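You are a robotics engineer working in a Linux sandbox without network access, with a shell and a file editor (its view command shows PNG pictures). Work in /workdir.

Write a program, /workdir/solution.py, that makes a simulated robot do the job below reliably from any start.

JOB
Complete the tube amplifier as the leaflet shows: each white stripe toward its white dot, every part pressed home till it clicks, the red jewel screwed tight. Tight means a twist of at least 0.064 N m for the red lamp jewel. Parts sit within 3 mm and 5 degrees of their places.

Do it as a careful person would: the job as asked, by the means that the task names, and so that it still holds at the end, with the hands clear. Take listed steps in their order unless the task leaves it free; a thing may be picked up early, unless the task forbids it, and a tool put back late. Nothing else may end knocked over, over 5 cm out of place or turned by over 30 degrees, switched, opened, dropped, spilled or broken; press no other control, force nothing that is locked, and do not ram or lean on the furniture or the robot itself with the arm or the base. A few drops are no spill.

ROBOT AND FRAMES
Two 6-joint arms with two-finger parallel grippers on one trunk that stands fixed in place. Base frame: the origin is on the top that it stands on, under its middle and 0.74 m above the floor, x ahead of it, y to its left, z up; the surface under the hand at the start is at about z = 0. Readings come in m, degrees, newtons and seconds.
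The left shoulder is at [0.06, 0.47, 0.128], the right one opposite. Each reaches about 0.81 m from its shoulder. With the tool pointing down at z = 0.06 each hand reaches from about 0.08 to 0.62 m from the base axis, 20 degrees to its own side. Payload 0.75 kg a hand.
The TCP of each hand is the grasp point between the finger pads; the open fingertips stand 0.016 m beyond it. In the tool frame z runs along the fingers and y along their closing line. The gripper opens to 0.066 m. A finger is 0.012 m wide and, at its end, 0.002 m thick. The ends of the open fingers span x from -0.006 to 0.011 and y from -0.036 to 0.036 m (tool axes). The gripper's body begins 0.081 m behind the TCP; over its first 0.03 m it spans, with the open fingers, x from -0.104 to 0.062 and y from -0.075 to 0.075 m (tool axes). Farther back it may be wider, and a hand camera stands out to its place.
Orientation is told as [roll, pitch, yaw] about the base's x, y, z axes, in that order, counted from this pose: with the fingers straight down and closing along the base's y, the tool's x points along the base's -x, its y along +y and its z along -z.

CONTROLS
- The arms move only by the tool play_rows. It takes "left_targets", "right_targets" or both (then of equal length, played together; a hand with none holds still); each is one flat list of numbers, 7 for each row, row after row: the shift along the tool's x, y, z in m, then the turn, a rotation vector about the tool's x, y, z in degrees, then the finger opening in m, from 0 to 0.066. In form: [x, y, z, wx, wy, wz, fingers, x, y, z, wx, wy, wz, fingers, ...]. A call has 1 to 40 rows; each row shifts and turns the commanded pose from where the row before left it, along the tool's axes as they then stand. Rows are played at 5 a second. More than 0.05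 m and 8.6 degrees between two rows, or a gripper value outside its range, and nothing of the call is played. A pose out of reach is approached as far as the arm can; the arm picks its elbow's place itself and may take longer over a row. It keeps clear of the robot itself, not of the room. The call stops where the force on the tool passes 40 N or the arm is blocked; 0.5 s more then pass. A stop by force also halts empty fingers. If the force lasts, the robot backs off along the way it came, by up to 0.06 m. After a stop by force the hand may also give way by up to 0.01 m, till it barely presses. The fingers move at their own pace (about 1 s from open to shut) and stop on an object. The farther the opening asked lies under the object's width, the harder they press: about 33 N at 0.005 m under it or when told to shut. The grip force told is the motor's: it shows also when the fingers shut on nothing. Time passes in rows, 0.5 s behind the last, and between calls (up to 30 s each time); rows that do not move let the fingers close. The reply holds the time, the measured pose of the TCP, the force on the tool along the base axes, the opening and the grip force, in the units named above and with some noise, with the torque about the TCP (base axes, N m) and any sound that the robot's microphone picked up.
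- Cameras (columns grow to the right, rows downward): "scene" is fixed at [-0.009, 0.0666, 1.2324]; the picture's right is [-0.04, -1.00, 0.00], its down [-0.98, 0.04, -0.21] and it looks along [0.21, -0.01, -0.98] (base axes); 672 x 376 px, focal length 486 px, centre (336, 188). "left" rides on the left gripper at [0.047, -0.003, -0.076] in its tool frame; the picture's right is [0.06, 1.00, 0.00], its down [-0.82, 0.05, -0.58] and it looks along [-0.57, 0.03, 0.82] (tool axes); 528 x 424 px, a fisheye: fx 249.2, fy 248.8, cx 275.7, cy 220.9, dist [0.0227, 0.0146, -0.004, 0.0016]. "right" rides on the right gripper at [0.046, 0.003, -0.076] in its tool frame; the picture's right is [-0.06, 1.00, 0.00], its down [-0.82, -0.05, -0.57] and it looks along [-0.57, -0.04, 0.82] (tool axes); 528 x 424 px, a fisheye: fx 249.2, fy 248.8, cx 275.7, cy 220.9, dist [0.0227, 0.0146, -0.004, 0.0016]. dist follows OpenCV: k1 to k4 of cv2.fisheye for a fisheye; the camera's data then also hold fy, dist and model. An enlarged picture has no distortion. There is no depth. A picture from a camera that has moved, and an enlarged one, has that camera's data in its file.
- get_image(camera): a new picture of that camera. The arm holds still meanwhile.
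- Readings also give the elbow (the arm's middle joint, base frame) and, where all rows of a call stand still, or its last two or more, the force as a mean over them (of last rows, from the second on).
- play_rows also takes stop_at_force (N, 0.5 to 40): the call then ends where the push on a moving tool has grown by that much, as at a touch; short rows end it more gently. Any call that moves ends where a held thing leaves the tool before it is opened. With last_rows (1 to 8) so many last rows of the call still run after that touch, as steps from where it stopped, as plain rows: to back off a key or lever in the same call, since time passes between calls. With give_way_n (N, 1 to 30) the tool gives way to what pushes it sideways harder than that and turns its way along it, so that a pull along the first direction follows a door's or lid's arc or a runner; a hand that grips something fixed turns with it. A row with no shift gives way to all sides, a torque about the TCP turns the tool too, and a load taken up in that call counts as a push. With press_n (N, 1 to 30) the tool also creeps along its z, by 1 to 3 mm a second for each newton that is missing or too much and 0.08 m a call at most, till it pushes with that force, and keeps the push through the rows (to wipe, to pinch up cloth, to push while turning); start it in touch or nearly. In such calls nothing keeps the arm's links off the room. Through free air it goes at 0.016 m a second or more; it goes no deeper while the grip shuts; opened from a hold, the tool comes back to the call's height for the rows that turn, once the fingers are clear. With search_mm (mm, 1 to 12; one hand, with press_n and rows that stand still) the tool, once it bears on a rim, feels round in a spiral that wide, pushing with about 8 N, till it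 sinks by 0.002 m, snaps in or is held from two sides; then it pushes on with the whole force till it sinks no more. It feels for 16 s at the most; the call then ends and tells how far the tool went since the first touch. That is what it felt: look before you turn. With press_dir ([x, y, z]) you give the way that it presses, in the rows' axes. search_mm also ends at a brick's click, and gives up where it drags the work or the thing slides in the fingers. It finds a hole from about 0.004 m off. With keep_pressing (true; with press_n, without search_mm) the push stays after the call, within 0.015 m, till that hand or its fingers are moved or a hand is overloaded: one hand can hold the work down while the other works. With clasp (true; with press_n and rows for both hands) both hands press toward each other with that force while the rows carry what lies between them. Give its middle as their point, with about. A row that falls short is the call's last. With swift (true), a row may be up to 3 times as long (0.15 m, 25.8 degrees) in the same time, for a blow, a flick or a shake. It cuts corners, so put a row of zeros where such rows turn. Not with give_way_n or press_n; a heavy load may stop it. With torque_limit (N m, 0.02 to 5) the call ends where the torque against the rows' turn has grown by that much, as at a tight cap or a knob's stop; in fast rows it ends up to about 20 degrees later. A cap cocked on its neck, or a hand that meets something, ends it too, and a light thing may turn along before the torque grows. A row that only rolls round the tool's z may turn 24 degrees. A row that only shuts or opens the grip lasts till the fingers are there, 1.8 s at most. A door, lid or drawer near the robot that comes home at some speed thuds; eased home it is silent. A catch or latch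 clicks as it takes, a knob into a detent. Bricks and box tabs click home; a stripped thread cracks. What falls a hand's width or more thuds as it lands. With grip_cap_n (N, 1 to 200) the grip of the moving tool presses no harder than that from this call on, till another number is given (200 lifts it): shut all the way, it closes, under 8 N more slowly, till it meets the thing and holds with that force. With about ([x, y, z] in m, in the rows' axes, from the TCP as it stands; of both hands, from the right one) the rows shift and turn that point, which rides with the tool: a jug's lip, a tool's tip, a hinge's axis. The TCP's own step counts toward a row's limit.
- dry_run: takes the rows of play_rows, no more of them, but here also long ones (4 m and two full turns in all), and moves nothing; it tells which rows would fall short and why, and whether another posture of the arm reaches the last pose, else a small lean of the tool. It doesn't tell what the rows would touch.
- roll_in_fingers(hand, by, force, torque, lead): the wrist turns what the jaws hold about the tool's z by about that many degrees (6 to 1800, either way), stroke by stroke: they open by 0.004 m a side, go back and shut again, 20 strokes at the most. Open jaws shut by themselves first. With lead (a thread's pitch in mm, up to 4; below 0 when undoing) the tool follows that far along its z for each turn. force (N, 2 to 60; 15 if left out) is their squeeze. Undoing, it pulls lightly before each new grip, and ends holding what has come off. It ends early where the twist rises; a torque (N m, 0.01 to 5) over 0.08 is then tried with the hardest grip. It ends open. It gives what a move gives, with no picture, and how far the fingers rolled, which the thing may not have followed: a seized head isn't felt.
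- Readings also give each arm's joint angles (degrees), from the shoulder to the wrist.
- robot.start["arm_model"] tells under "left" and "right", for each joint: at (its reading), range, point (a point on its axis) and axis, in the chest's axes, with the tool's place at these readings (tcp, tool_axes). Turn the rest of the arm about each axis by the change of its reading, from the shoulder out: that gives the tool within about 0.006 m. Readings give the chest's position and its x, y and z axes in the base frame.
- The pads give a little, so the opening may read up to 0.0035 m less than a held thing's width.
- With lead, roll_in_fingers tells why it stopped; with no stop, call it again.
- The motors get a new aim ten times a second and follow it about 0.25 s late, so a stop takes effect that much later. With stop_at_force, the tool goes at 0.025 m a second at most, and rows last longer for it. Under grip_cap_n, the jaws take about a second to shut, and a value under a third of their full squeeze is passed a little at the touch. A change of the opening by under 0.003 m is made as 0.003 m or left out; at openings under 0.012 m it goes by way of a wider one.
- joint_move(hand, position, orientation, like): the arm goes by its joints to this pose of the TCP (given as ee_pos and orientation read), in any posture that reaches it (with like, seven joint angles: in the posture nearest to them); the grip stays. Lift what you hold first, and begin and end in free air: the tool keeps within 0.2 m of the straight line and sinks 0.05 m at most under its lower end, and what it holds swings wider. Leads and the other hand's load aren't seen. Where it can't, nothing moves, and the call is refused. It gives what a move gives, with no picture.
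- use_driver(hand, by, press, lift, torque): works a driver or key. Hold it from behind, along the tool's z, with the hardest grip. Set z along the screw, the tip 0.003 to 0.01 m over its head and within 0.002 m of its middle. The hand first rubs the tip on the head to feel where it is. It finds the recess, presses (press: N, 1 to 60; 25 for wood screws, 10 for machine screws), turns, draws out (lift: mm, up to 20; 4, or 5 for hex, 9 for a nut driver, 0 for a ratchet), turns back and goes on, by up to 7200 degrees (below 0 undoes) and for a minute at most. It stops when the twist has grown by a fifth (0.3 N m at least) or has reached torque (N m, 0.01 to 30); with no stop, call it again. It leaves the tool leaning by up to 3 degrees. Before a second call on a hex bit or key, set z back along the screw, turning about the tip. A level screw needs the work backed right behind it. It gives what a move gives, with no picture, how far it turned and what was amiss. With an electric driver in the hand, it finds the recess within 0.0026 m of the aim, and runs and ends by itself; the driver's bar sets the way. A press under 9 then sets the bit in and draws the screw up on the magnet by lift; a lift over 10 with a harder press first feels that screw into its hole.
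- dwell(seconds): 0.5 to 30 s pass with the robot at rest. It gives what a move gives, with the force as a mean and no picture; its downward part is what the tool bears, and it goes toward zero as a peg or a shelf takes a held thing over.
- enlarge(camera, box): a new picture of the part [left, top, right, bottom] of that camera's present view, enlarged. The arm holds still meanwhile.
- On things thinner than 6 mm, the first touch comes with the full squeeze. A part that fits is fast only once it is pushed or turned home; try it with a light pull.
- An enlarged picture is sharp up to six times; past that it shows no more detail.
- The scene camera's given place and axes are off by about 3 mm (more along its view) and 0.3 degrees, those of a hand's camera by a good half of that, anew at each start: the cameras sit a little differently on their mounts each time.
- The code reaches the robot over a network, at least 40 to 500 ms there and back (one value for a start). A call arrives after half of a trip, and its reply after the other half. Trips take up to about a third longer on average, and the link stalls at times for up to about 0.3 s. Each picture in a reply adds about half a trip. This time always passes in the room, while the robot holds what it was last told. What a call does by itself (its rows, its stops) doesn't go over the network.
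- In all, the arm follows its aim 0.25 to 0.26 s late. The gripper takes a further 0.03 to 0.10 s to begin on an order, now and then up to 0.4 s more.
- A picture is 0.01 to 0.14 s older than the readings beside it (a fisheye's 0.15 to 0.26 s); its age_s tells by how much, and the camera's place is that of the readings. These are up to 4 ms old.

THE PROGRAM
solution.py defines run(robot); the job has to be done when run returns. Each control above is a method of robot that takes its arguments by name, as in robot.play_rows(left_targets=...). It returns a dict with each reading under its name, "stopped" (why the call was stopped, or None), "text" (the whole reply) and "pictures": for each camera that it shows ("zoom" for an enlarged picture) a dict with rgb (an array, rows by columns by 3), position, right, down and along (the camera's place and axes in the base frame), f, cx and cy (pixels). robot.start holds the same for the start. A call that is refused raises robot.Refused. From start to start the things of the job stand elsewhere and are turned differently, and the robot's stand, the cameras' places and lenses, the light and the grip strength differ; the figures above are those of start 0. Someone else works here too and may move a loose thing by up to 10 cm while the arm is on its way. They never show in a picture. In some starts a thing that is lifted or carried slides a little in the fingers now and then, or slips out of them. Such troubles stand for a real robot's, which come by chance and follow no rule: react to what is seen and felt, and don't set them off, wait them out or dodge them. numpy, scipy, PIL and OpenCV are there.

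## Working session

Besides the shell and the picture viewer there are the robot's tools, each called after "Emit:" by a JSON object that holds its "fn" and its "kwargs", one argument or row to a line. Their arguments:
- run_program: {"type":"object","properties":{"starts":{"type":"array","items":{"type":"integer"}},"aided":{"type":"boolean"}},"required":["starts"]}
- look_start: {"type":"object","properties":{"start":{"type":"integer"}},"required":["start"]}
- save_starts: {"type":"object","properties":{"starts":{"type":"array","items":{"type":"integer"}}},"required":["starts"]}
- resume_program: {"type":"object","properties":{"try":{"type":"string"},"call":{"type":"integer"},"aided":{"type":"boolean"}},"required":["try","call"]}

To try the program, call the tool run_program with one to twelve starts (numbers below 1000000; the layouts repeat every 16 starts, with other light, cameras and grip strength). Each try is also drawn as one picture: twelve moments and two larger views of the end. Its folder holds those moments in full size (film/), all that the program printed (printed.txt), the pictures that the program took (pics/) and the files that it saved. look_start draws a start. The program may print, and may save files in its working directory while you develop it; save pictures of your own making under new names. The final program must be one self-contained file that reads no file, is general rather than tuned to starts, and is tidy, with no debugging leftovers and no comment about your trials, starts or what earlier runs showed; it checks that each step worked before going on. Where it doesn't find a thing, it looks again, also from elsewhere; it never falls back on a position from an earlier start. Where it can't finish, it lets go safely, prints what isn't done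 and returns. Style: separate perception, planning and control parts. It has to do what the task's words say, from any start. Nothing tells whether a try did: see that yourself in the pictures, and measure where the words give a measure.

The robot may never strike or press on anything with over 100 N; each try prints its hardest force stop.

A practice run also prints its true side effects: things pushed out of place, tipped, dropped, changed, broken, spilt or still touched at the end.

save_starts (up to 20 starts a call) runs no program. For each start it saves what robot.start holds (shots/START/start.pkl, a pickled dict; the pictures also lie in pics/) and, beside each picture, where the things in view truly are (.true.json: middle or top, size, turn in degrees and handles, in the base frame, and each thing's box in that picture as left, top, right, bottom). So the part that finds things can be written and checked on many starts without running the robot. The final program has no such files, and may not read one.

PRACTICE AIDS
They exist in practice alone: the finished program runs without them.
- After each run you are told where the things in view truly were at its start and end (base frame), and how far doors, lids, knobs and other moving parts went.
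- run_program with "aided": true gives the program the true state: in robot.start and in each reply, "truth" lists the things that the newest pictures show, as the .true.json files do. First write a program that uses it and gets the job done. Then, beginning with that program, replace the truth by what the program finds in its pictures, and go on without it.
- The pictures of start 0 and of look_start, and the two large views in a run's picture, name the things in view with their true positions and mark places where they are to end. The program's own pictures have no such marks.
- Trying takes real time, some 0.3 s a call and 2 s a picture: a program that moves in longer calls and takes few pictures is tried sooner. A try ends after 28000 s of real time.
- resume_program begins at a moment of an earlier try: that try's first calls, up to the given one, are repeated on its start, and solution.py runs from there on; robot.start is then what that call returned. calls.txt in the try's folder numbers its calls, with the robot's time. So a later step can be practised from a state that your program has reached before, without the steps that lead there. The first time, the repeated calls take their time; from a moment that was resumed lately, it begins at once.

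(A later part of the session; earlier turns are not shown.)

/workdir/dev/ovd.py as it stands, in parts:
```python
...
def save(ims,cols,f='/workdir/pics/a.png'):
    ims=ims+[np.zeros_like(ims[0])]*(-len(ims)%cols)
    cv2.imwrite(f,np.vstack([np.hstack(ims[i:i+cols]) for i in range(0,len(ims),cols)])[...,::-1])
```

View /workdir/runs/025_start130/film.png

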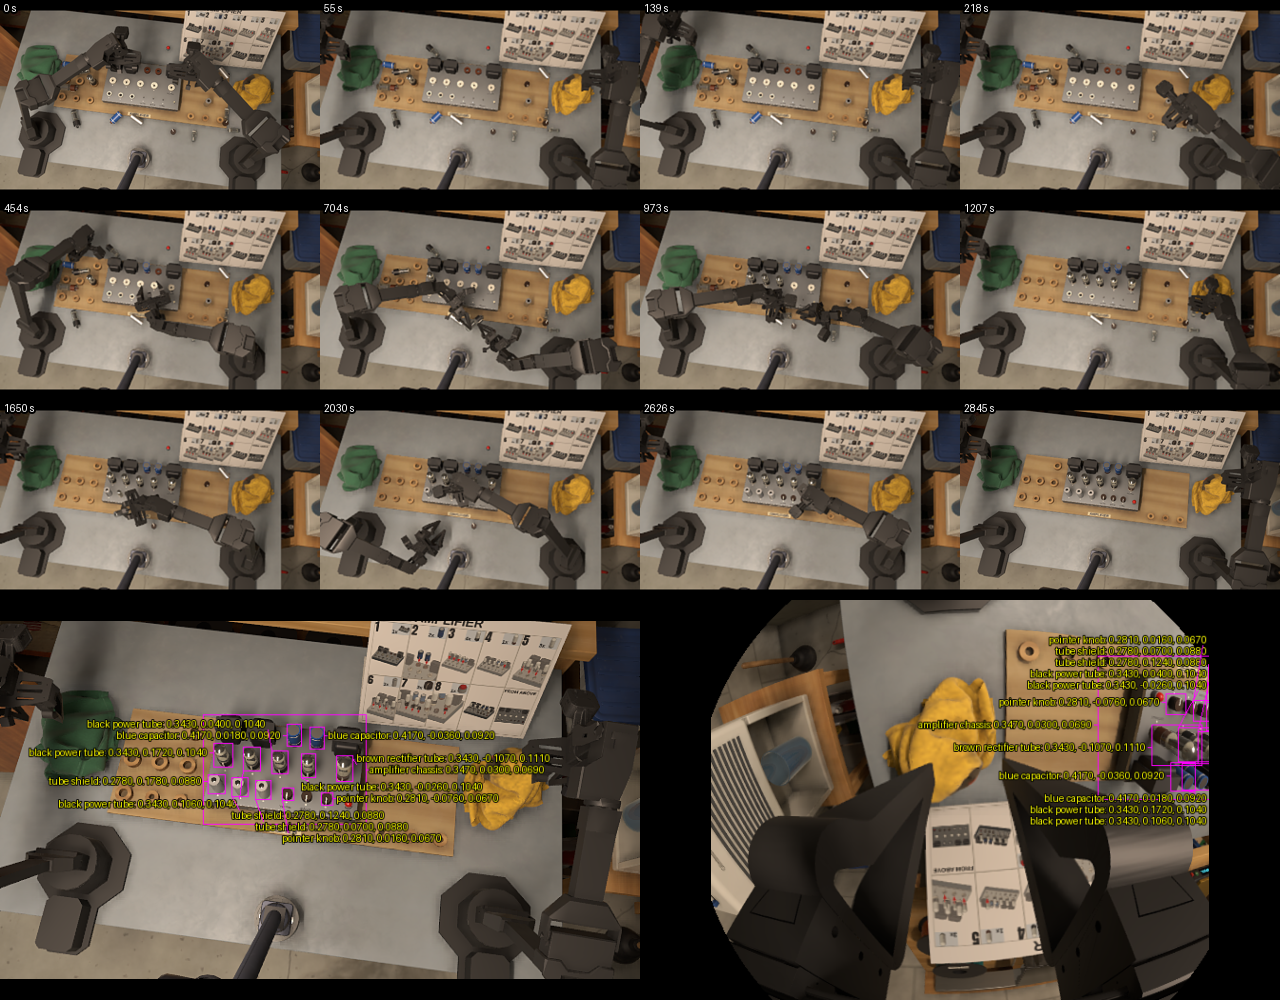

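```bash
cd /workdir; sed -n 1673,1960p runs/025_start130/log.txt | cut -c1-220 | grep -vE "^    #" | head -120
```

```text
FILL@1511 t2411 16 red jewel attempt 1
TAKE@1511 t2411 
  confirm@1516 red jewel r=True score [0.42] moved [-0.7 1.8 0.0] turn [-0.0 -0.0 0.0] at [227.5 -93.7 0.0] axis [-0.0 0.0] roll 180.0 known 0 stripes [] cpu 0.2
CLOSE_ON@1516 t2420 right tilt 32 at [225.1 -93.3 19.1] q[ 47.  62.  33. -31.  69.  63.]
LIFT@1521 t2427 
REGRASP_FOR@1524 t2431 
PUT_DOWN@1524 t2431 
TAKE@1530 t2455 
  confirm@1533 red jewel r=True score [0.5] moved [-1.3 2.2 -0.7] turn [-0.2 0.1 -0.0] at [-217.3 -32.8 0.0] axis [-0.0 0.0] roll -55.3 known 0 stripes [] cpu 0.2
CLOSE_ON@1533 t2460 right tilt 0 at [-215.6 -30.3 19.0] q[82. 32. 85. -3. 64. 27.]
LIFT@1538 t2467 
LINE_UP@1541 t2471 
  measure_held@1548 red jewel r=ok score [0.46 0.41] moved [-0.3 -0.1 0.3] turn [-0.2 -0.4 -0.0] grip [3.3 0.1 7.5] axis [-0.6 -0.0] known 0 stripes [] cpu 0.2
FEEL_IN@1548 t2488 tilt 0.6 q[ 59.  13.  98.  -2.  70. -97.]
  POISE tries 8 [0.2 -0.0 -0.0]
  SINK from [0.2 -0.0 16.5] to [0.3 -0.2 3.1] tcp [0.2 -0.2 3.1] calls 3 [1.6, 1.5, 4.5] {}
PRESS@1567 t2510 
CHECK@1569 t2513 
  measure_at_rest@1572 red jewel r=0.638 score [0.61 0.46] moved [-0.1 0.1 -0.2] turn [-0.8 -0.7 0.0] at [-71.7 -157.3 59.9] axis [-0.8 0.8] roll -0.1 known 0 stripes [] cpu 0.2
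SCREW_TIGHT@1572 t2514 
STROKE@1576 t2530 right n9 tilt 8
STROKE@1580 t2538 right n9 tilt 8
STROKE@1586 t2551 right n9 tilt 8
STROKE@1590 t2564 right n9 tilt 8
STROKE@1596 t2577 right n9 tilt 8
STROKE@1602 t2590 right n9 tilt 8
STROKE@1608 t2603 right n9 tilt 8
STROKE@1612 t2614 right n9 tilt 8
STROKE@1617 t2626 right n9 tilt 8
STROKE@1623 t2639 right n9 tilt 8
STROKE@1629 t2651 right n9 tilt 8
STROKE@1634 t2664 right n9 tilt 8
STROKE@1640 t2677 right n9 tilt 8
STROKE@1646 t2690 right n9 tilt 8
STROKE@1652 t2704 right n9 tilt 8
STROKE@1659 t2714 right n9 tilt 8
STROKE@1666 t2722 right n9 tilt 8
  measure_at_rest@1679 red jewel r=0.517 score [0.55 0.19] moved [0.4 0.0 -1.3] turn [-5.5 6.6 -0.0] at [-72.5 -158.2 58.7] axis [5.8 6.3] roll -0.2 known 0 stripes [] cpu 0.2
!! screw_tight@1679 Failed: the jewel is not tight yet
FILL@1679 t2735 16 red jewel attempt 2
SCREW_TIGHT@1679 t2735 
STROKE@1682 t2739 right n9 tilt 8
STROKE@1686 t2744 right n9 tilt 8
STROKE@1691 t2750 right n9 tilt 8
STROKE@1696 t2756 right n9 tilt 8
  measure_at_rest@1706 red jewel r=0.526 score [0.55 0.21] moved [-0.4 -0.3 -0.1] turn [-1.9 0.2 0.1] at [-73.0 -158.9 58.6] axis [6.0 8.1] roll -0.3 known 0 stripes [] cpu 0.2
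!! screw_tight@1706 Failed: the jewel is not tight yet
FILL@1706 t2766 16 red jewel attempt 3
FOLLOW_CHASSIS@1706 t2766 
  SLIDE [-0.0 0.1 0.0] [0.0 0.0 -0.0]
  SLIDE [-0.0 0.1 0.0] [0.0 0.0 -0.0]
SCREW_TIGHT@1720 t2796 
STROKE@1722 t2804 right n9 tilt 8
STROKE@1726 t2811 right n9 tilt 8
STROKE@1731 t2818 right n9 tilt 8
STROKE@1736 t2823 right n9 tilt 8
  measure_at_rest@1746 red jewel r=0.589 score [0.61 0.4 ] moved [-0.0 -0.2 -1.7] turn [1.9 -2.3 0.1] at [-72.5 -158.7 56.9] axis [3.7 6.2] roll -0.0 known 0 stripes [] cpu 0.2
CLEAR_HANDS@1746 t2834 
END t 2845.3 calls 1749 cpu 199.268984843 rss 457
```

```bash
cd /workdir; sed -n 1740,1960p runs/025_start130/log.txt | cut -c1-200 | grep -E "^    #" | head -220 | awk 'NR>60'
```

```text
    #1630 t2654.8 r play14 p[-75.1 -158.0 80.0] F[0.7, 3.7, -0.2] T[0.02, 0.04, -0.08] gap 30.0/0 stops so far: 1, the hardest at 41 N
    #1631 t2655.7 r play1 p[-75.3 -160.3 77.8] F[-0.3, 0.1, 1.5] T[0.05, 0.0, -0.04] gap 30.0/0 stops so far: 1, the hardest at 41 N
    #1632 t2657.3 r play1 p[-75.4 -159.8 77.1] F[-0.1, -0.6, 0.1] T[0.27, 0.01, 0.04] gap 19.3/18 stops so far: 1, the hardest at 41 N
    #1633 t2663.3 r play16 p[-75.2 -154.1 77.1] F[-1.6, -4.6, -2.5] T[0.13, -0.23, 0.09] gap 19.3/18 stops so far: 1, the hardest at 41 N
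    #1634 t2664.5 r play1 p[-74.9 -153.6 78.1] F[-2.6, -4.6, -0.5] T[0.04, 0.04, 0.03] gap 30.4/0 stops so far: 1, the hardest at 41 N
    #1635 t2668.1 r play14 p[-76.0 -157.0 79.6] F[2.0, 4.0, 0.0] T[-0.07, 0.0, 0.0] gap 30.4/0 stops so far: 1, the hardest at 41 N
    #1636 t2669.1 r play1 p[-76.6 -158.7 79.3] F[1.3, 2.9, -0.5] T[0.05, -0.05, -0.01] gap 30.4/0 stops so far: 1, the hardest at 41 N
    #1637 t2670.0 r play1 p[-76.1 -157.9 79.1] F[0.0, -0.8, 0.9] T[-0.07, 0.04, 0.04] gap 30.4/0 stops so far: 1, the hardest at 41 N
    #1638 t2671.4 r play1 p[-75.4 -159.9 77.0] F[-3.0, -4.1, 0.2] T[0.01, -0.12, -0.01] gap 19.6/17 stops so far: 1, the hardest at 41 N
    #1639 t2675.8 r play16 p[-75.3 -154.0 77.0] F[-2.6, -4.6, -2.5] T[0.0, -0.15, 0.14] gap 19.3/18 stops so far: 1, the hardest at 41 N
    #1640 t2677.0 r play1 p[-75.2 -153.7 77.1] F[-1.0, -2.7, 0.1] T[-0.04, 0.03, 0.06] gap 30.4/0 stops so far: 1, the hardest at 41 N
    #1641 t2680.6 r play14 p[-75.2 -157.1 79.5] F[2.3, 3.9, -1.6] T[0.02, -0.06, -0.05] gap 30.4/0 stops so far: 1, the hardest at 41 N
    #1642 t2681.6 r play1 p[-76.6 -158.3 79.1] F[0.1, 1.2, 0.5] T[0.0, -0.04, -0.01] gap 30.4/0 stops so far: 1, the hardest at 41 N
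    #1643 t2682.5 r play1 p[-74.4 -158.2 79.3] F[1.2, 2.9, -0.6] T[-0.06, 0.08, 0.0] gap 30.4/0 stops so far: 1, the hardest at 41 N
    #1644 t2683.9 r play1 p[-73.6 -158.7 79.4] F[2.0, 5.7, 0.0] T[0.02, 0.03, -0.02] gap 19.9/18 stops so far: 1, the hardest at 41 N
    #1645 t2688.7 r play16 p[-73.9 -155.3 79.0] F[-2.3, -4.8, 1.6] T[-0.02, -0.07, 0.07] gap 19.9/17 stops so far: 1, the hardest at 41 N
    #1646 t2690.3 r play1 p[-74.3 -155.5 79.0] F[-0.6, -2.1, 0.2] T[0.07, -0.07, -0.03] gap 29.8/0 stops so far: 1, the hardest at 41 N
    #1647 t2693.8 r play14 p[-75.6 -157.6 79.4] F[2.2, 4.2, 0.4] T[-0.07, 0.01, -0.06] gap 29.8/0 stops so far: 1, the hardest at 41 N
    #1648 t2694.8 r play1 p[-77.0 -160.9 79.1] F[0.4, -0.6, 0.4] T[0.03, -0.02, 0.05] gap 29.8/0 stops so far: 1, the hardest at 41 N
    #1649 t2695.8 r play1 p[-75.0 -158.1 77.2] F[-0.3, -0.3, 1.8] T[-0.07, 0.05, -0.07] gap 29.8/0 stops so far: 1, the hardest at 41 N
    #1650 t2697.2 r play1 p[-73.4 -158.7 77.1] F[-1.5, -1.3, 3.3] T[0.02, -0.14, 0.0] gap 20.1/18 stops so far: 1, the hardest at 41 N
    #1651 t2702.6 r play16 p[-76.3 -154.7 77.2] F[0.1, 1.1, 2.0] T[-0.01, -0.14, -0.19] gap 19.3/18 stops so far: 1, the hardest at 41 N | stopped in row 15 (right hand): the torque grew by the amount
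    #1652 t2703.8 r play1 p[-75.8 -153.4 76.4] F[1.5, 3.2, 0.1] T[-0.02, 0.06, -0.03] gap 30.4/0 stops so far: 1, the hardest at 41 N
    #1653 t2704.8 r join p[-73.9 -154.1 76.2] F[1.0, 3.2, 0.0] T[-0.04, 0.02, -0.04] gap 30.4/0 stops so far: 1, the hardest at 41 N
    #1654 t2708.0 r play12 p[-72.8 -162.3 80.7] F[1.6, 3.8, -0.1] T[-0.04, 0.01, -0.06] gap 30.4/0 stops so far: 1, the hardest at 41 N
    #1655 t2709.0 r play1 p[-72.0 -163.2 79.6] F[-1.2, -3.5, -0.1] T[0.06, 0.01, 0.02] gap 30.4/0 stops so far: 1, the hardest at 41 N
    #1656 t2709.9 r play1 p[-73.6 -163.0 78.0] F[-1.1, -3.8, -0.3] T[-0.01, 0.02, 0.03] gap 30.4/0 stops so far: 1, the hardest at 41 N
    #1657 t2711.5 r play1 p[-76.1 -160.7 77.6] F[-1.9, -3.8, 1.1] T[0.05, 0.06, 0.01] gap 19.6/18 stops so far: 1, the hardest at 41 N
    #1658 t2712.8 r play16 p[-76.7 -160.6 77.6] F[-0.2, -0.4, 3.4] T[-0.07, 0.03, -0.12] gap 19.8/18 stops so far: 1, the hardest at 41 N | stopped in row 3 (right hand): the torque grew by the amount
    #1659 t2714.0 r play1 p[-76.2 -159.9 77.6] F[1.0, 2.4, -0.1] T[-0.02, 0.09, -0.06] gap 29.7/0 stops so far: 1, the hardest at 41 N
    #1660 t2715.0 r join p[-75.8 -160.0 77.6] F[0.4, 0.9, -0.1] T[0.04, 0.0, 0.03] gap 29.7/0 stops so far: 1, the hardest at 41 N
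    #1661 t2716.0 r play1 p[-73.4 -158.3 80.9] F[0.9, 2.8, -1.2] T[0.04, -0.04, 0.02] gap 29.7/0 stops so far: 1, the hardest at 41 N
    #1662 t2717.0 r play1 p[-74.4 -161.1 78.5] F[1.7, 0.1, 0.6] T[0.07, 0.02, 0.01] gap 29.7/0 stops so far: 1, the hardest at 41 N
    #1663 t2718.0 r play1 p[-74.9 -160.1 78.0] F[-0.6, -2.8, 0.6] T[-0.08, 0.06, -0.01] gap 29.7/0 stops so far: 1, the hardest at 41 N
    #1664 t2719.4 r play1 p[-74.8 -159.5 78.4] F[-1.3, -2.8, 4.0] T[-0.19, 0.08, -0.08] gap 19.3/19 stops so far: 1, the hardest at 41 N
    #1665 t2720.5 r play16 p[-74.7 -159.3 78.3] F[-0.7, 0.3, 3.3] T[-0.12, 0.01, -0.09] gap 19.5/20 stops so far: 1, the hardest at 41 N | stopped in row 2 (right hand): the torque grew by the amount 
    #1666 t2721.7 r play1 p[-74.5 -158.6 78.6] F[-0.9, 0.2, 0.3] T[0.02, -0.04, -0.02] gap 30.4/0 stops so far: 1, the hardest at 41 N
    #1667 t2722.7 r join p[-74.3 -158.9 78.5] F[0.1, -0.3, -0.1] T[0.05, -0.01, 0.03] gap 30.4/0 stops so far: 1, the hardest at 41 N
    #1668 t2723.7 r play1 p[-74.1 -160.1 80.4] F[0.9, 4.2, -0.4] T[0.04, -0.08, -0.07] gap 30.4/0 stops so far: 1, the hardest at 41 N
    #1669 t2724.8 r play1 p[-74.2 -161.7 78.2] F[-0.8, -2.0, 0.3] T[0.04, -0.03, 0.04] gap 30.4/0 stops so far: 1, the hardest at 41 N
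    #1670 t2725.7 r play1 p[-73.9 -158.5 78.6] F[1.1, 0.4, -0.5] T[-0.07, 0.02, 0.04] gap 30.4/0 stops so far: 1, the hardest at 41 N
    #1671 t2727.1 r play1 p[-73.9 -158.9 78.7] F[2.2, 0.2, 0.0] T[-0.13, 0.02, 0.04] gap 19.3/19 stops so far: 1, the hardest at 41 N
    #1672 t2728.3 r play16 p[-74.6 -159.1 78.6] F[0.7, -0.7, 2.1] T[-0.05, 0.0, -0.06] gap 19.5/19 stops so far: 1, the hardest at 41 N | stopped in row 2 (right hand): the torque grew by the amount a
    #1673 t2729.5 r play1 p[-73.8 -158.8 78.7] F[1.6, 0.3, 0.3] T[-0.01, 0.04, 0.03] gap 30.4/0 stops so far: 1, the hardest at 41 N
    #1674 t2730.4 r play1 p[-73.8 -158.8 78.6] F[1.4, 0.0, 0.2] T[0.01, 0.07, 0.0] gap 30.4/0 stops so far: 1, the hardest at 41 N
    #1675 t2732.4 r play6 p[-78.4 -164.0 121.7] F[-0.7, 0.4, -2.9] T[0.05, -0.05, -0.03] gap 30.4/0 stops so far: 1, the hardest at 41 N
    #1676 t2733.7 r dwel p[-78.4 -163.7 122.2] F[0.7, -0.9, -2.9] T[-0.01, -0.07, 0.0] gap 30.4/0 stops so far: 1, the hardest at 41 N
    #1678 t2735.4 l dwel p[-43.6 439.6 325.3] F[0.2, 0.0, -0.3] T[-0.05, 0.03, 0.01] gap 66.0/0 stops so far: 1, the hardest at 41 N
    #1680 t2737.0 r join p[-78.1 -163.3 123.3] F[0.5, 1.4, -0.8] T[0.04, 0.04, 0.02] gap 30.4/0 stops so far: 1, the hardest at 41 N
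    #1681 t2738.1 r play1 p[-78.5 -162.3 108.4] F[0.1, 0.9, 1.4] T[-0.03, -0.02, 0.0] gap 30.4/0 stops so far: 1, the hardest at 41 N
    #1682 t2739.1 r play1 p[-78.7 -162.5 107.6] F[-0.2, -0.3, 1.6] T[0.0, -0.05, -0.01] gap 30.4/0 stops so far: 1, the hardest at 41 N
    #1683 t2740.6 r play4 p[-74.8 -160.8 78.4] F[0.4, 0.8, 1.5] T[-0.06, 0.03, 0.03] gap 30.4/0 stops so far: 1, the hardest at 41 N
    #1684 t2742.0 r play1 p[-75.4 -160.0 77.3] F[-0.1, 1.2, 4.5] T[-0.06, 0.02, 0.03] gap 19.3/18 stops so far: 1, the hardest at 41 N
    #1685 t2743.2 r play16 p[-75.8 -160.3 77.3] F[1.0, -0.1, 1.7] T[-0.08, 0.02, -0.1] gap 19.5/18 stops so far: 1, the hardest at 41 N | stopped in row 2 (right hand): the torque grew by the amount a
    #1686 t2744.3 r play1 p[-75.2 -160.1 77.4] F[-0.8, -0.2, 0.4] T[-0.04, 0.01, 0.02] gap 30.4/0 stops so far: 1, the hardest at 41 N
    #1687 t2745.3 r join p[-75.5 -160.3 77.3] F[0.1, 1.0, -0.5] T[-0.03, 0.04, -0.02] gap 30.4/0 stops so far: 1, the hardest at 41 N
    #1688 t2746.3 r play1 p[-75.5 -159.7 78.9] F[-0.8, 0.1, -3.4] T[0.05, -0.05, -0.02] gap 30.4/0 stops so far: 1, the hardest at 41 N
    #1689 t2747.8 r play1 p[-74.7 -159.1 80.3] F[0.4, 1.7, 0.3] T[-0.19, 0.05, 0.13] gap 19.3/20 stops so far: 1, the hardest at 41 N
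    #1690 t2749.0 r play16 p[-75.0 -159.3 80.4] F[0.5, -0.7, 3.5] T[-0.07, 0.03, -0.07] gap 19.6/20 stops so far: 1, the hardest at 41 N | stopped in row 3 (right hand): the torque grew by the amount 
    #1691 t2750.2 r play1 p[-74.3 -158.9 80.5] F[0.2, 0.6, 1.3] T[-0.03, 0.02, -0.02] gap 30.4/0 stops so far: 1, the hardest at 41 N
    #1692 t2751.2 r join p[-74.6 -159.4 80.3] F[0.0, -1.1, -0.9] T[0.04, -0.03, 0.08] gap 30.4/0 stops so far: 1, the hardest at 41 N
    #1693 t2752.2 r play1 p[-75.6 -159.0 79.1] F[0.7, 3.0, 0.0] T[-0.06, -0.02, -0.03] gap 30.4/0 stops so far: 1, the hardest at 41 N
    #1694 t2753.8 r play1 p[-75.3 -159.8 78.5] F[1.7, 1.9, 1.2] T[-0.21, -0.05, -0.13] gap 19.3/17 stops so far: 1, the hardest at 41 N
    #1695 t2755.0 r play16 p[-75.6 -159.8 78.5] F[0.8, 0.4, 2.2] T[-0.09, 0.0, -0.07] gap 19.5/18 stops so far: 1, the hardest at 41 N | stopped in row 2 (right hand): the torque grew by the amount as
    #1696 t2756.2 r play1 p[-74.9 -159.6 78.6] F[-0.9, 1.0, 1.2] T[-0.04, 0.04, 0.02] gap 30.4/0 stops so far: 1, the hardest at 41 N
    #1697 t2757.1 r join p[-75.2 -160.0 78.5] F[-0.7, 0.1, 0.0] T[0.04, -0.03, 0.01] gap 30.4/0 stops so far: 1, the hardest at 41 N
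    #1698 t2758.1 r play1 p[-76.0 -160.0 78.5] F[-0.7, -0.2, -0.8] T[0.05, -0.04, -0.02] gap 30.4/0 stops so far: 1, the hardest at 41 N
    #1699 t2759.5 r play1 p[-75.8 -160.2 78.5] F[0.0, 0.7, 2.2] T[-0.1, 0.02, -0.05] gap 19.3/19 stops so far: 1, the hardest at 41 N
    #1700 t2760.6 r play16 p[-76.1 -160.4 78.5] F[0.5, -0.5, 2.6] T[-0.05, 0.01, -0.09] gap 19.5/20 stops so far: 1, the hardest at 41 N | stopped in row 2 (right hand): the torque grew by the amount 
    #1701 t2761.8 r play1 p[-75.3 -160.0 78.7] F[1.4, 0.9, 1.0] T[-0.05, 0.06, 0.0] gap 30.4/0 stops so far: 1, the hardest at 41 N
    #1702 t2762.8 r play1 p[-75.3 -160.1 78.7] F[1.3, 0.1, 0.8] T[-0.02, 0.05, 0.03] gap 30.4/0 stops so far: 1, the hardest at 41 N
    #1703 t2764.8 r play6 p[-80.5 -165.1 121.4] F[0.2, 0.2, -1.9] T[0.02, -0.04, 0.02] gap 30.4/0 stops so far: 1, the hardest at 41 N
    #1704 t2766.1 r dwel p[-80.5 -164.8 122.4] F[0.9, 0.2, -1.8] T[0.04, -0.04, 0.04] gap 30.4/0 stops so far: 1, the hardest at 41 N
    #1707 t2768.1 r join p[-80.1 -164.6 123.0] F[0.7, 0.6, -0.5] T[0.02, 0.03, 0.01] gap 30.4/0 stops so far: 1, the hardest at 41 N
    #1708 t2774.5 r play28 p[-48.5 -494.7 325.1] F[-0.6, -0.1, -2.3] T[-0.05, -0.04, 0.05] gap 30.4/0 stops so far: 1, the hardest at 41 N
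    #1709 t2779.2 l play17 p[-94.8 82.7 199.9] F[1.0, -1.3, 1.6] T[0.07, 0.03, -0.01] gap 66.0/0 stops so far: 1, the hardest at 41 N
    #1710 t2780.5 l dwel p[-94.1 82.8 199.1] F[0.9, -1.2, 1.2] T[0.08, 0.06, -0.03] gap 66.0/0 stops so far: 1, the hardest at 41 N
    #1712 t2783.2 l play7 p[-53.7 135.4 186.3] F[2.6, -3.9, 0.9] T[0.07, 0.01, 0.07] gap 66.0/0 stops so far: 1, the hardest at 41 N
    #1713 t2784.5 l dwel p[-54.0 135.5 186.0] F[2.0, -2.8, 0.4] T[0.04, -0.01, 0.05] gap 66.0/0 stops so far: 1, the hardest at 41 N
    #1715 t2787.6 l play9 p[15.6 111.5 181.1] F[-4.6, 2.6, -1.9] T[0.1, 0.05, 0.01] gap 66.0/0 stops so far: 1, the hardest at 41 N
    #1716 t2788.9 l dwel p[15.5 110.9 181.4] F[-4.0, 1.8, -0.6] T[0.08, 0.01, 0.07] gap 66.0/0 stops so far: 1, the hardest at 41 N
    #1718 t2794.3 l play20 p[-110.6 119.4 188.1] F[1.7, -2.7, 2.0] T[0.04, 0.04, -0.02] gap 66.0/0 stops so far: 1, the hardest at 41 N
    #1719 t2795.5 l dwel p[-111.0 119.8 187.8] F[2.0, -3.5, 0.6] T[0.05, 0.02, -0.01] gap 66.0/0 stops so far: 1, the hardest at 41 N
    #1721 t2802.6 r play28 p[-78.3 -162.5 107.5] F[1.0, 0.1, 1.0] T[0.01, 0.07, -0.07] gap 30.4/0 stops so far: 1, the hardest at 41 N
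    #1722 t2803.6 r play1 p[-78.6 -162.9 106.8] F[1.2, 1.0, 1.9] T[-0.05, 0.07, -0.06] gap 30.4/0 stops so far: 1, the hardest at 41 N
    #1723 t2805.2 r play4 p[-75.4 -159.0 78.8] F[0.0, 0.9, 1.3] T[-0.05, -0.03, 0.04] gap 30.4/0 stops so far: 1, the hardest at 41 N
    #1724 t2806.6 r play1 p[-75.3 -159.9 77.1] F[0.1, 0.5, 3.9] T[0.05, 0.05, 0.13] gap 19.3/19 stops so far: 1, the hardest at 41 N
    #1725 t2809.6 r play16 p[-78.3 -157.3 77.0] F[0.4, 0.8, 3.3] T[-0.11, -0.03, -0.18] gap 19.5/19 stops so far: 1, the hardest at 41 N | stopped in row 9 (right hand): the torque grew by the amount 
    #1726 t2810.8 r play1 p[-77.6 -155.9 76.8] F[1.2, 4.1, 0.0] T[-0.07, 0.01, -0.03] gap 30.4/0 stops so far: 1, the hardest at 41 N
    #1727 t2811.7 r join p[-77.7 -156.0 76.8] F[-0.2, -0.5, -0.4] T[0.06, -0.03, -0.05] gap 30.4/0 stops so far: 1, the hardest at 41 N
    #1728 t2813.7 r play6 p[-75.4 -158.7 79.1] F[2.4, 4.3, -0.4] T[-0.1, 0.02, -0.04] gap 30.4/0 stops so far: 1, the hardest at 41 N
    #1729 t2815.1 r play1 p[-74.7 -159.3 79.5] F[1.3, 3.7, 0.1] T[-0.02, 0.05, 0.03] gap 19.3/19 stops so far: 1, the hardest at 41 N
    #1730 t2816.3 r play16 p[-75.2 -159.5 79.5] F[0.3, -0.1, 2.3] T[-0.14, -0.01, -0.11] gap 19.5/20 stops so far: 1, the hardest at 41 N | stopped in row 3 (right hand): the torque grew by the amount
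    #1731 t2817.5 r play1 p[-74.4 -159.2 79.6] F[1.8, 1.2, 0.8] T[-0.05, 0.06, 0.04] gap 30.4/0 stops so far: 1, the hardest at 41 N
    #1732 t2818.5 r join p[-74.8 -159.8 79.4] F[-1.6, -1.0, -1.0] T[0.07, -0.01, 0.0] gap 30.4/0 stops so far: 1, the hardest at 41 N
    #1733 t2819.5 r play1 p[-75.8 -159.3 78.3] F[-0.3, 0.5, 1.5] T[-0.04, 0.0, -0.04] gap 30.4/0 stops so far: 1, the hardest at 41 N
    #1734 t2821.1 r play1 p[-75.2 -159.8 77.3] F[-1.0, 0.5, 1.7] T[0.1, 0.05, 0.01] gap 19.3/19 stops so far: 1, the hardest at 41 N
    #1735 t2822.2 r play16 p[-75.6 -160.0 77.3] F[-0.5, 0.4, 2.1] T[-0.08, -0.01, -0.11] gap 19.5/20 stops so far: 1, the hardest at 41 N | stopped in row 2 (right hand): the torque grew by the amount
    #1736 t2823.4 r play1 p[-75.1 -159.4 77.3] F[0.4, 1.7, 0.1] T[-0.05, 0.07, -0.06] gap 30.4/0 stops so far: 1, the hardest at 41 N
    #1737 t2824.3 r join p[-75.4 -160.0 77.3] F[-0.7, -1.3, -1.1] T[0.06, 0.0, -0.04] gap 30.4/0 stops so far: 1, the hardest at 41 N
    #1738 t2825.3 r play1 p[-75.5 -160.5 78.8] F[-0.4, 0.2, -2.7] T[0.07, -0.01, -0.02] gap 30.4/0 stops so far: 1, the hardest at 41 N
    #1739 t2826.9 r play1 p[-76.0 -160.3 79.2] F[-0.4, 0.3, -0.2] T[-0.02, 0.06, -0.1] gap 19.3/18 stops so far: 1, the hardest at 41 N
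    #1740 t2828.1 r play16 p[-76.0 -160.1 79.3] F[0.7, 0.5, 1.4] T[-0.06, 0.0, -0.08] gap 19.6/18 stops so far: 1, the hardest at 41 N | stopped in row 2 (right hand): the torque grew by the amount as
    #1741 t2829.3 r play1 p[-76.4 -159.7 79.2] F[-0.7, -0.2, 0.7] T[-0.01, -0.02, -0.05] gap 30.4/0 stops so far: 1, the hardest at 41 N
    #1742 t2830.3 r play1 p[-76.4 -159.7 79.2] F[-0.3, -0.5, 0.5] T[-0.03, 0.0, -0.03] gap 30.4/0 stops so far: 1, the hardest at 41 N
    #1743 t2832.2 r play6 p[-81.8 -164.6 123.2] F[0.1, -0.4, -2.7] T[0.03, -0.06, -0.01] gap 30.4/0 stops so far: 1, the hardest at 41 N
    #1744 t2833.5 r dwel p[-81.9 -164.5 123.7] F[-0.2, 0.3, -2.9] T[0.04, -0.08, -0.01] gap 30.4/0 stops so far: 1, the hardest at 41 N
    #1747 t2837.9 l play12 p[-45.8 438.6 321.2] F[-2.8, -0.6, -3.7] T[-0.07, -0.03, 0.07] gap 66.0/0 stops so far: 1, the hardest at 41 N
    #1748 t2838.9 r join p[-81.4 -164.1 125.2] F[0.0, 1.3, -0.1] T[0.07, 0.02, 0.04] gap 30.4/0 stops so far: 1, the hardest at 41 N
    #1749 t2845.3 r play28 p[-48.9 -494.6 323.3] F[-0.7, 0.9, -3.1] T[0.0, -0.05, 0.05] gap 30.4/0 stops so far: 1, the hardest at 41 N
```

```bash
cd /workdir; ls runs/025_start130/ov | tail -12; python3 - <<'E'
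from PIL import Image
import glob
fs=[f'runs/025_start130/ov/{n}.jpg' for n in ('1572','1679','1706','1746')]
ims=[Image.open(f) for f in fs]
print([i.size for i in ims])
W=max(i.size[0] for i in ims); H=sum(i.size[1] for i in ims)
s=Image.new('RGB',(W,H)); y=0
for i in ims: s.paste(i,(0,y)); y+=i.size[1]
s.save('pics/a.png')
E
```

```text
1533.jpg
1533.pkl
1548.jpg
1548.pkl
1572.jpg
1572.pkl
1679.jpg
1679.pkl
1706.jpg
1706.pkl
1746.jpg
1746.pkl
[(600, 300), (600, 300), (600, 300), (600, 300)]
```

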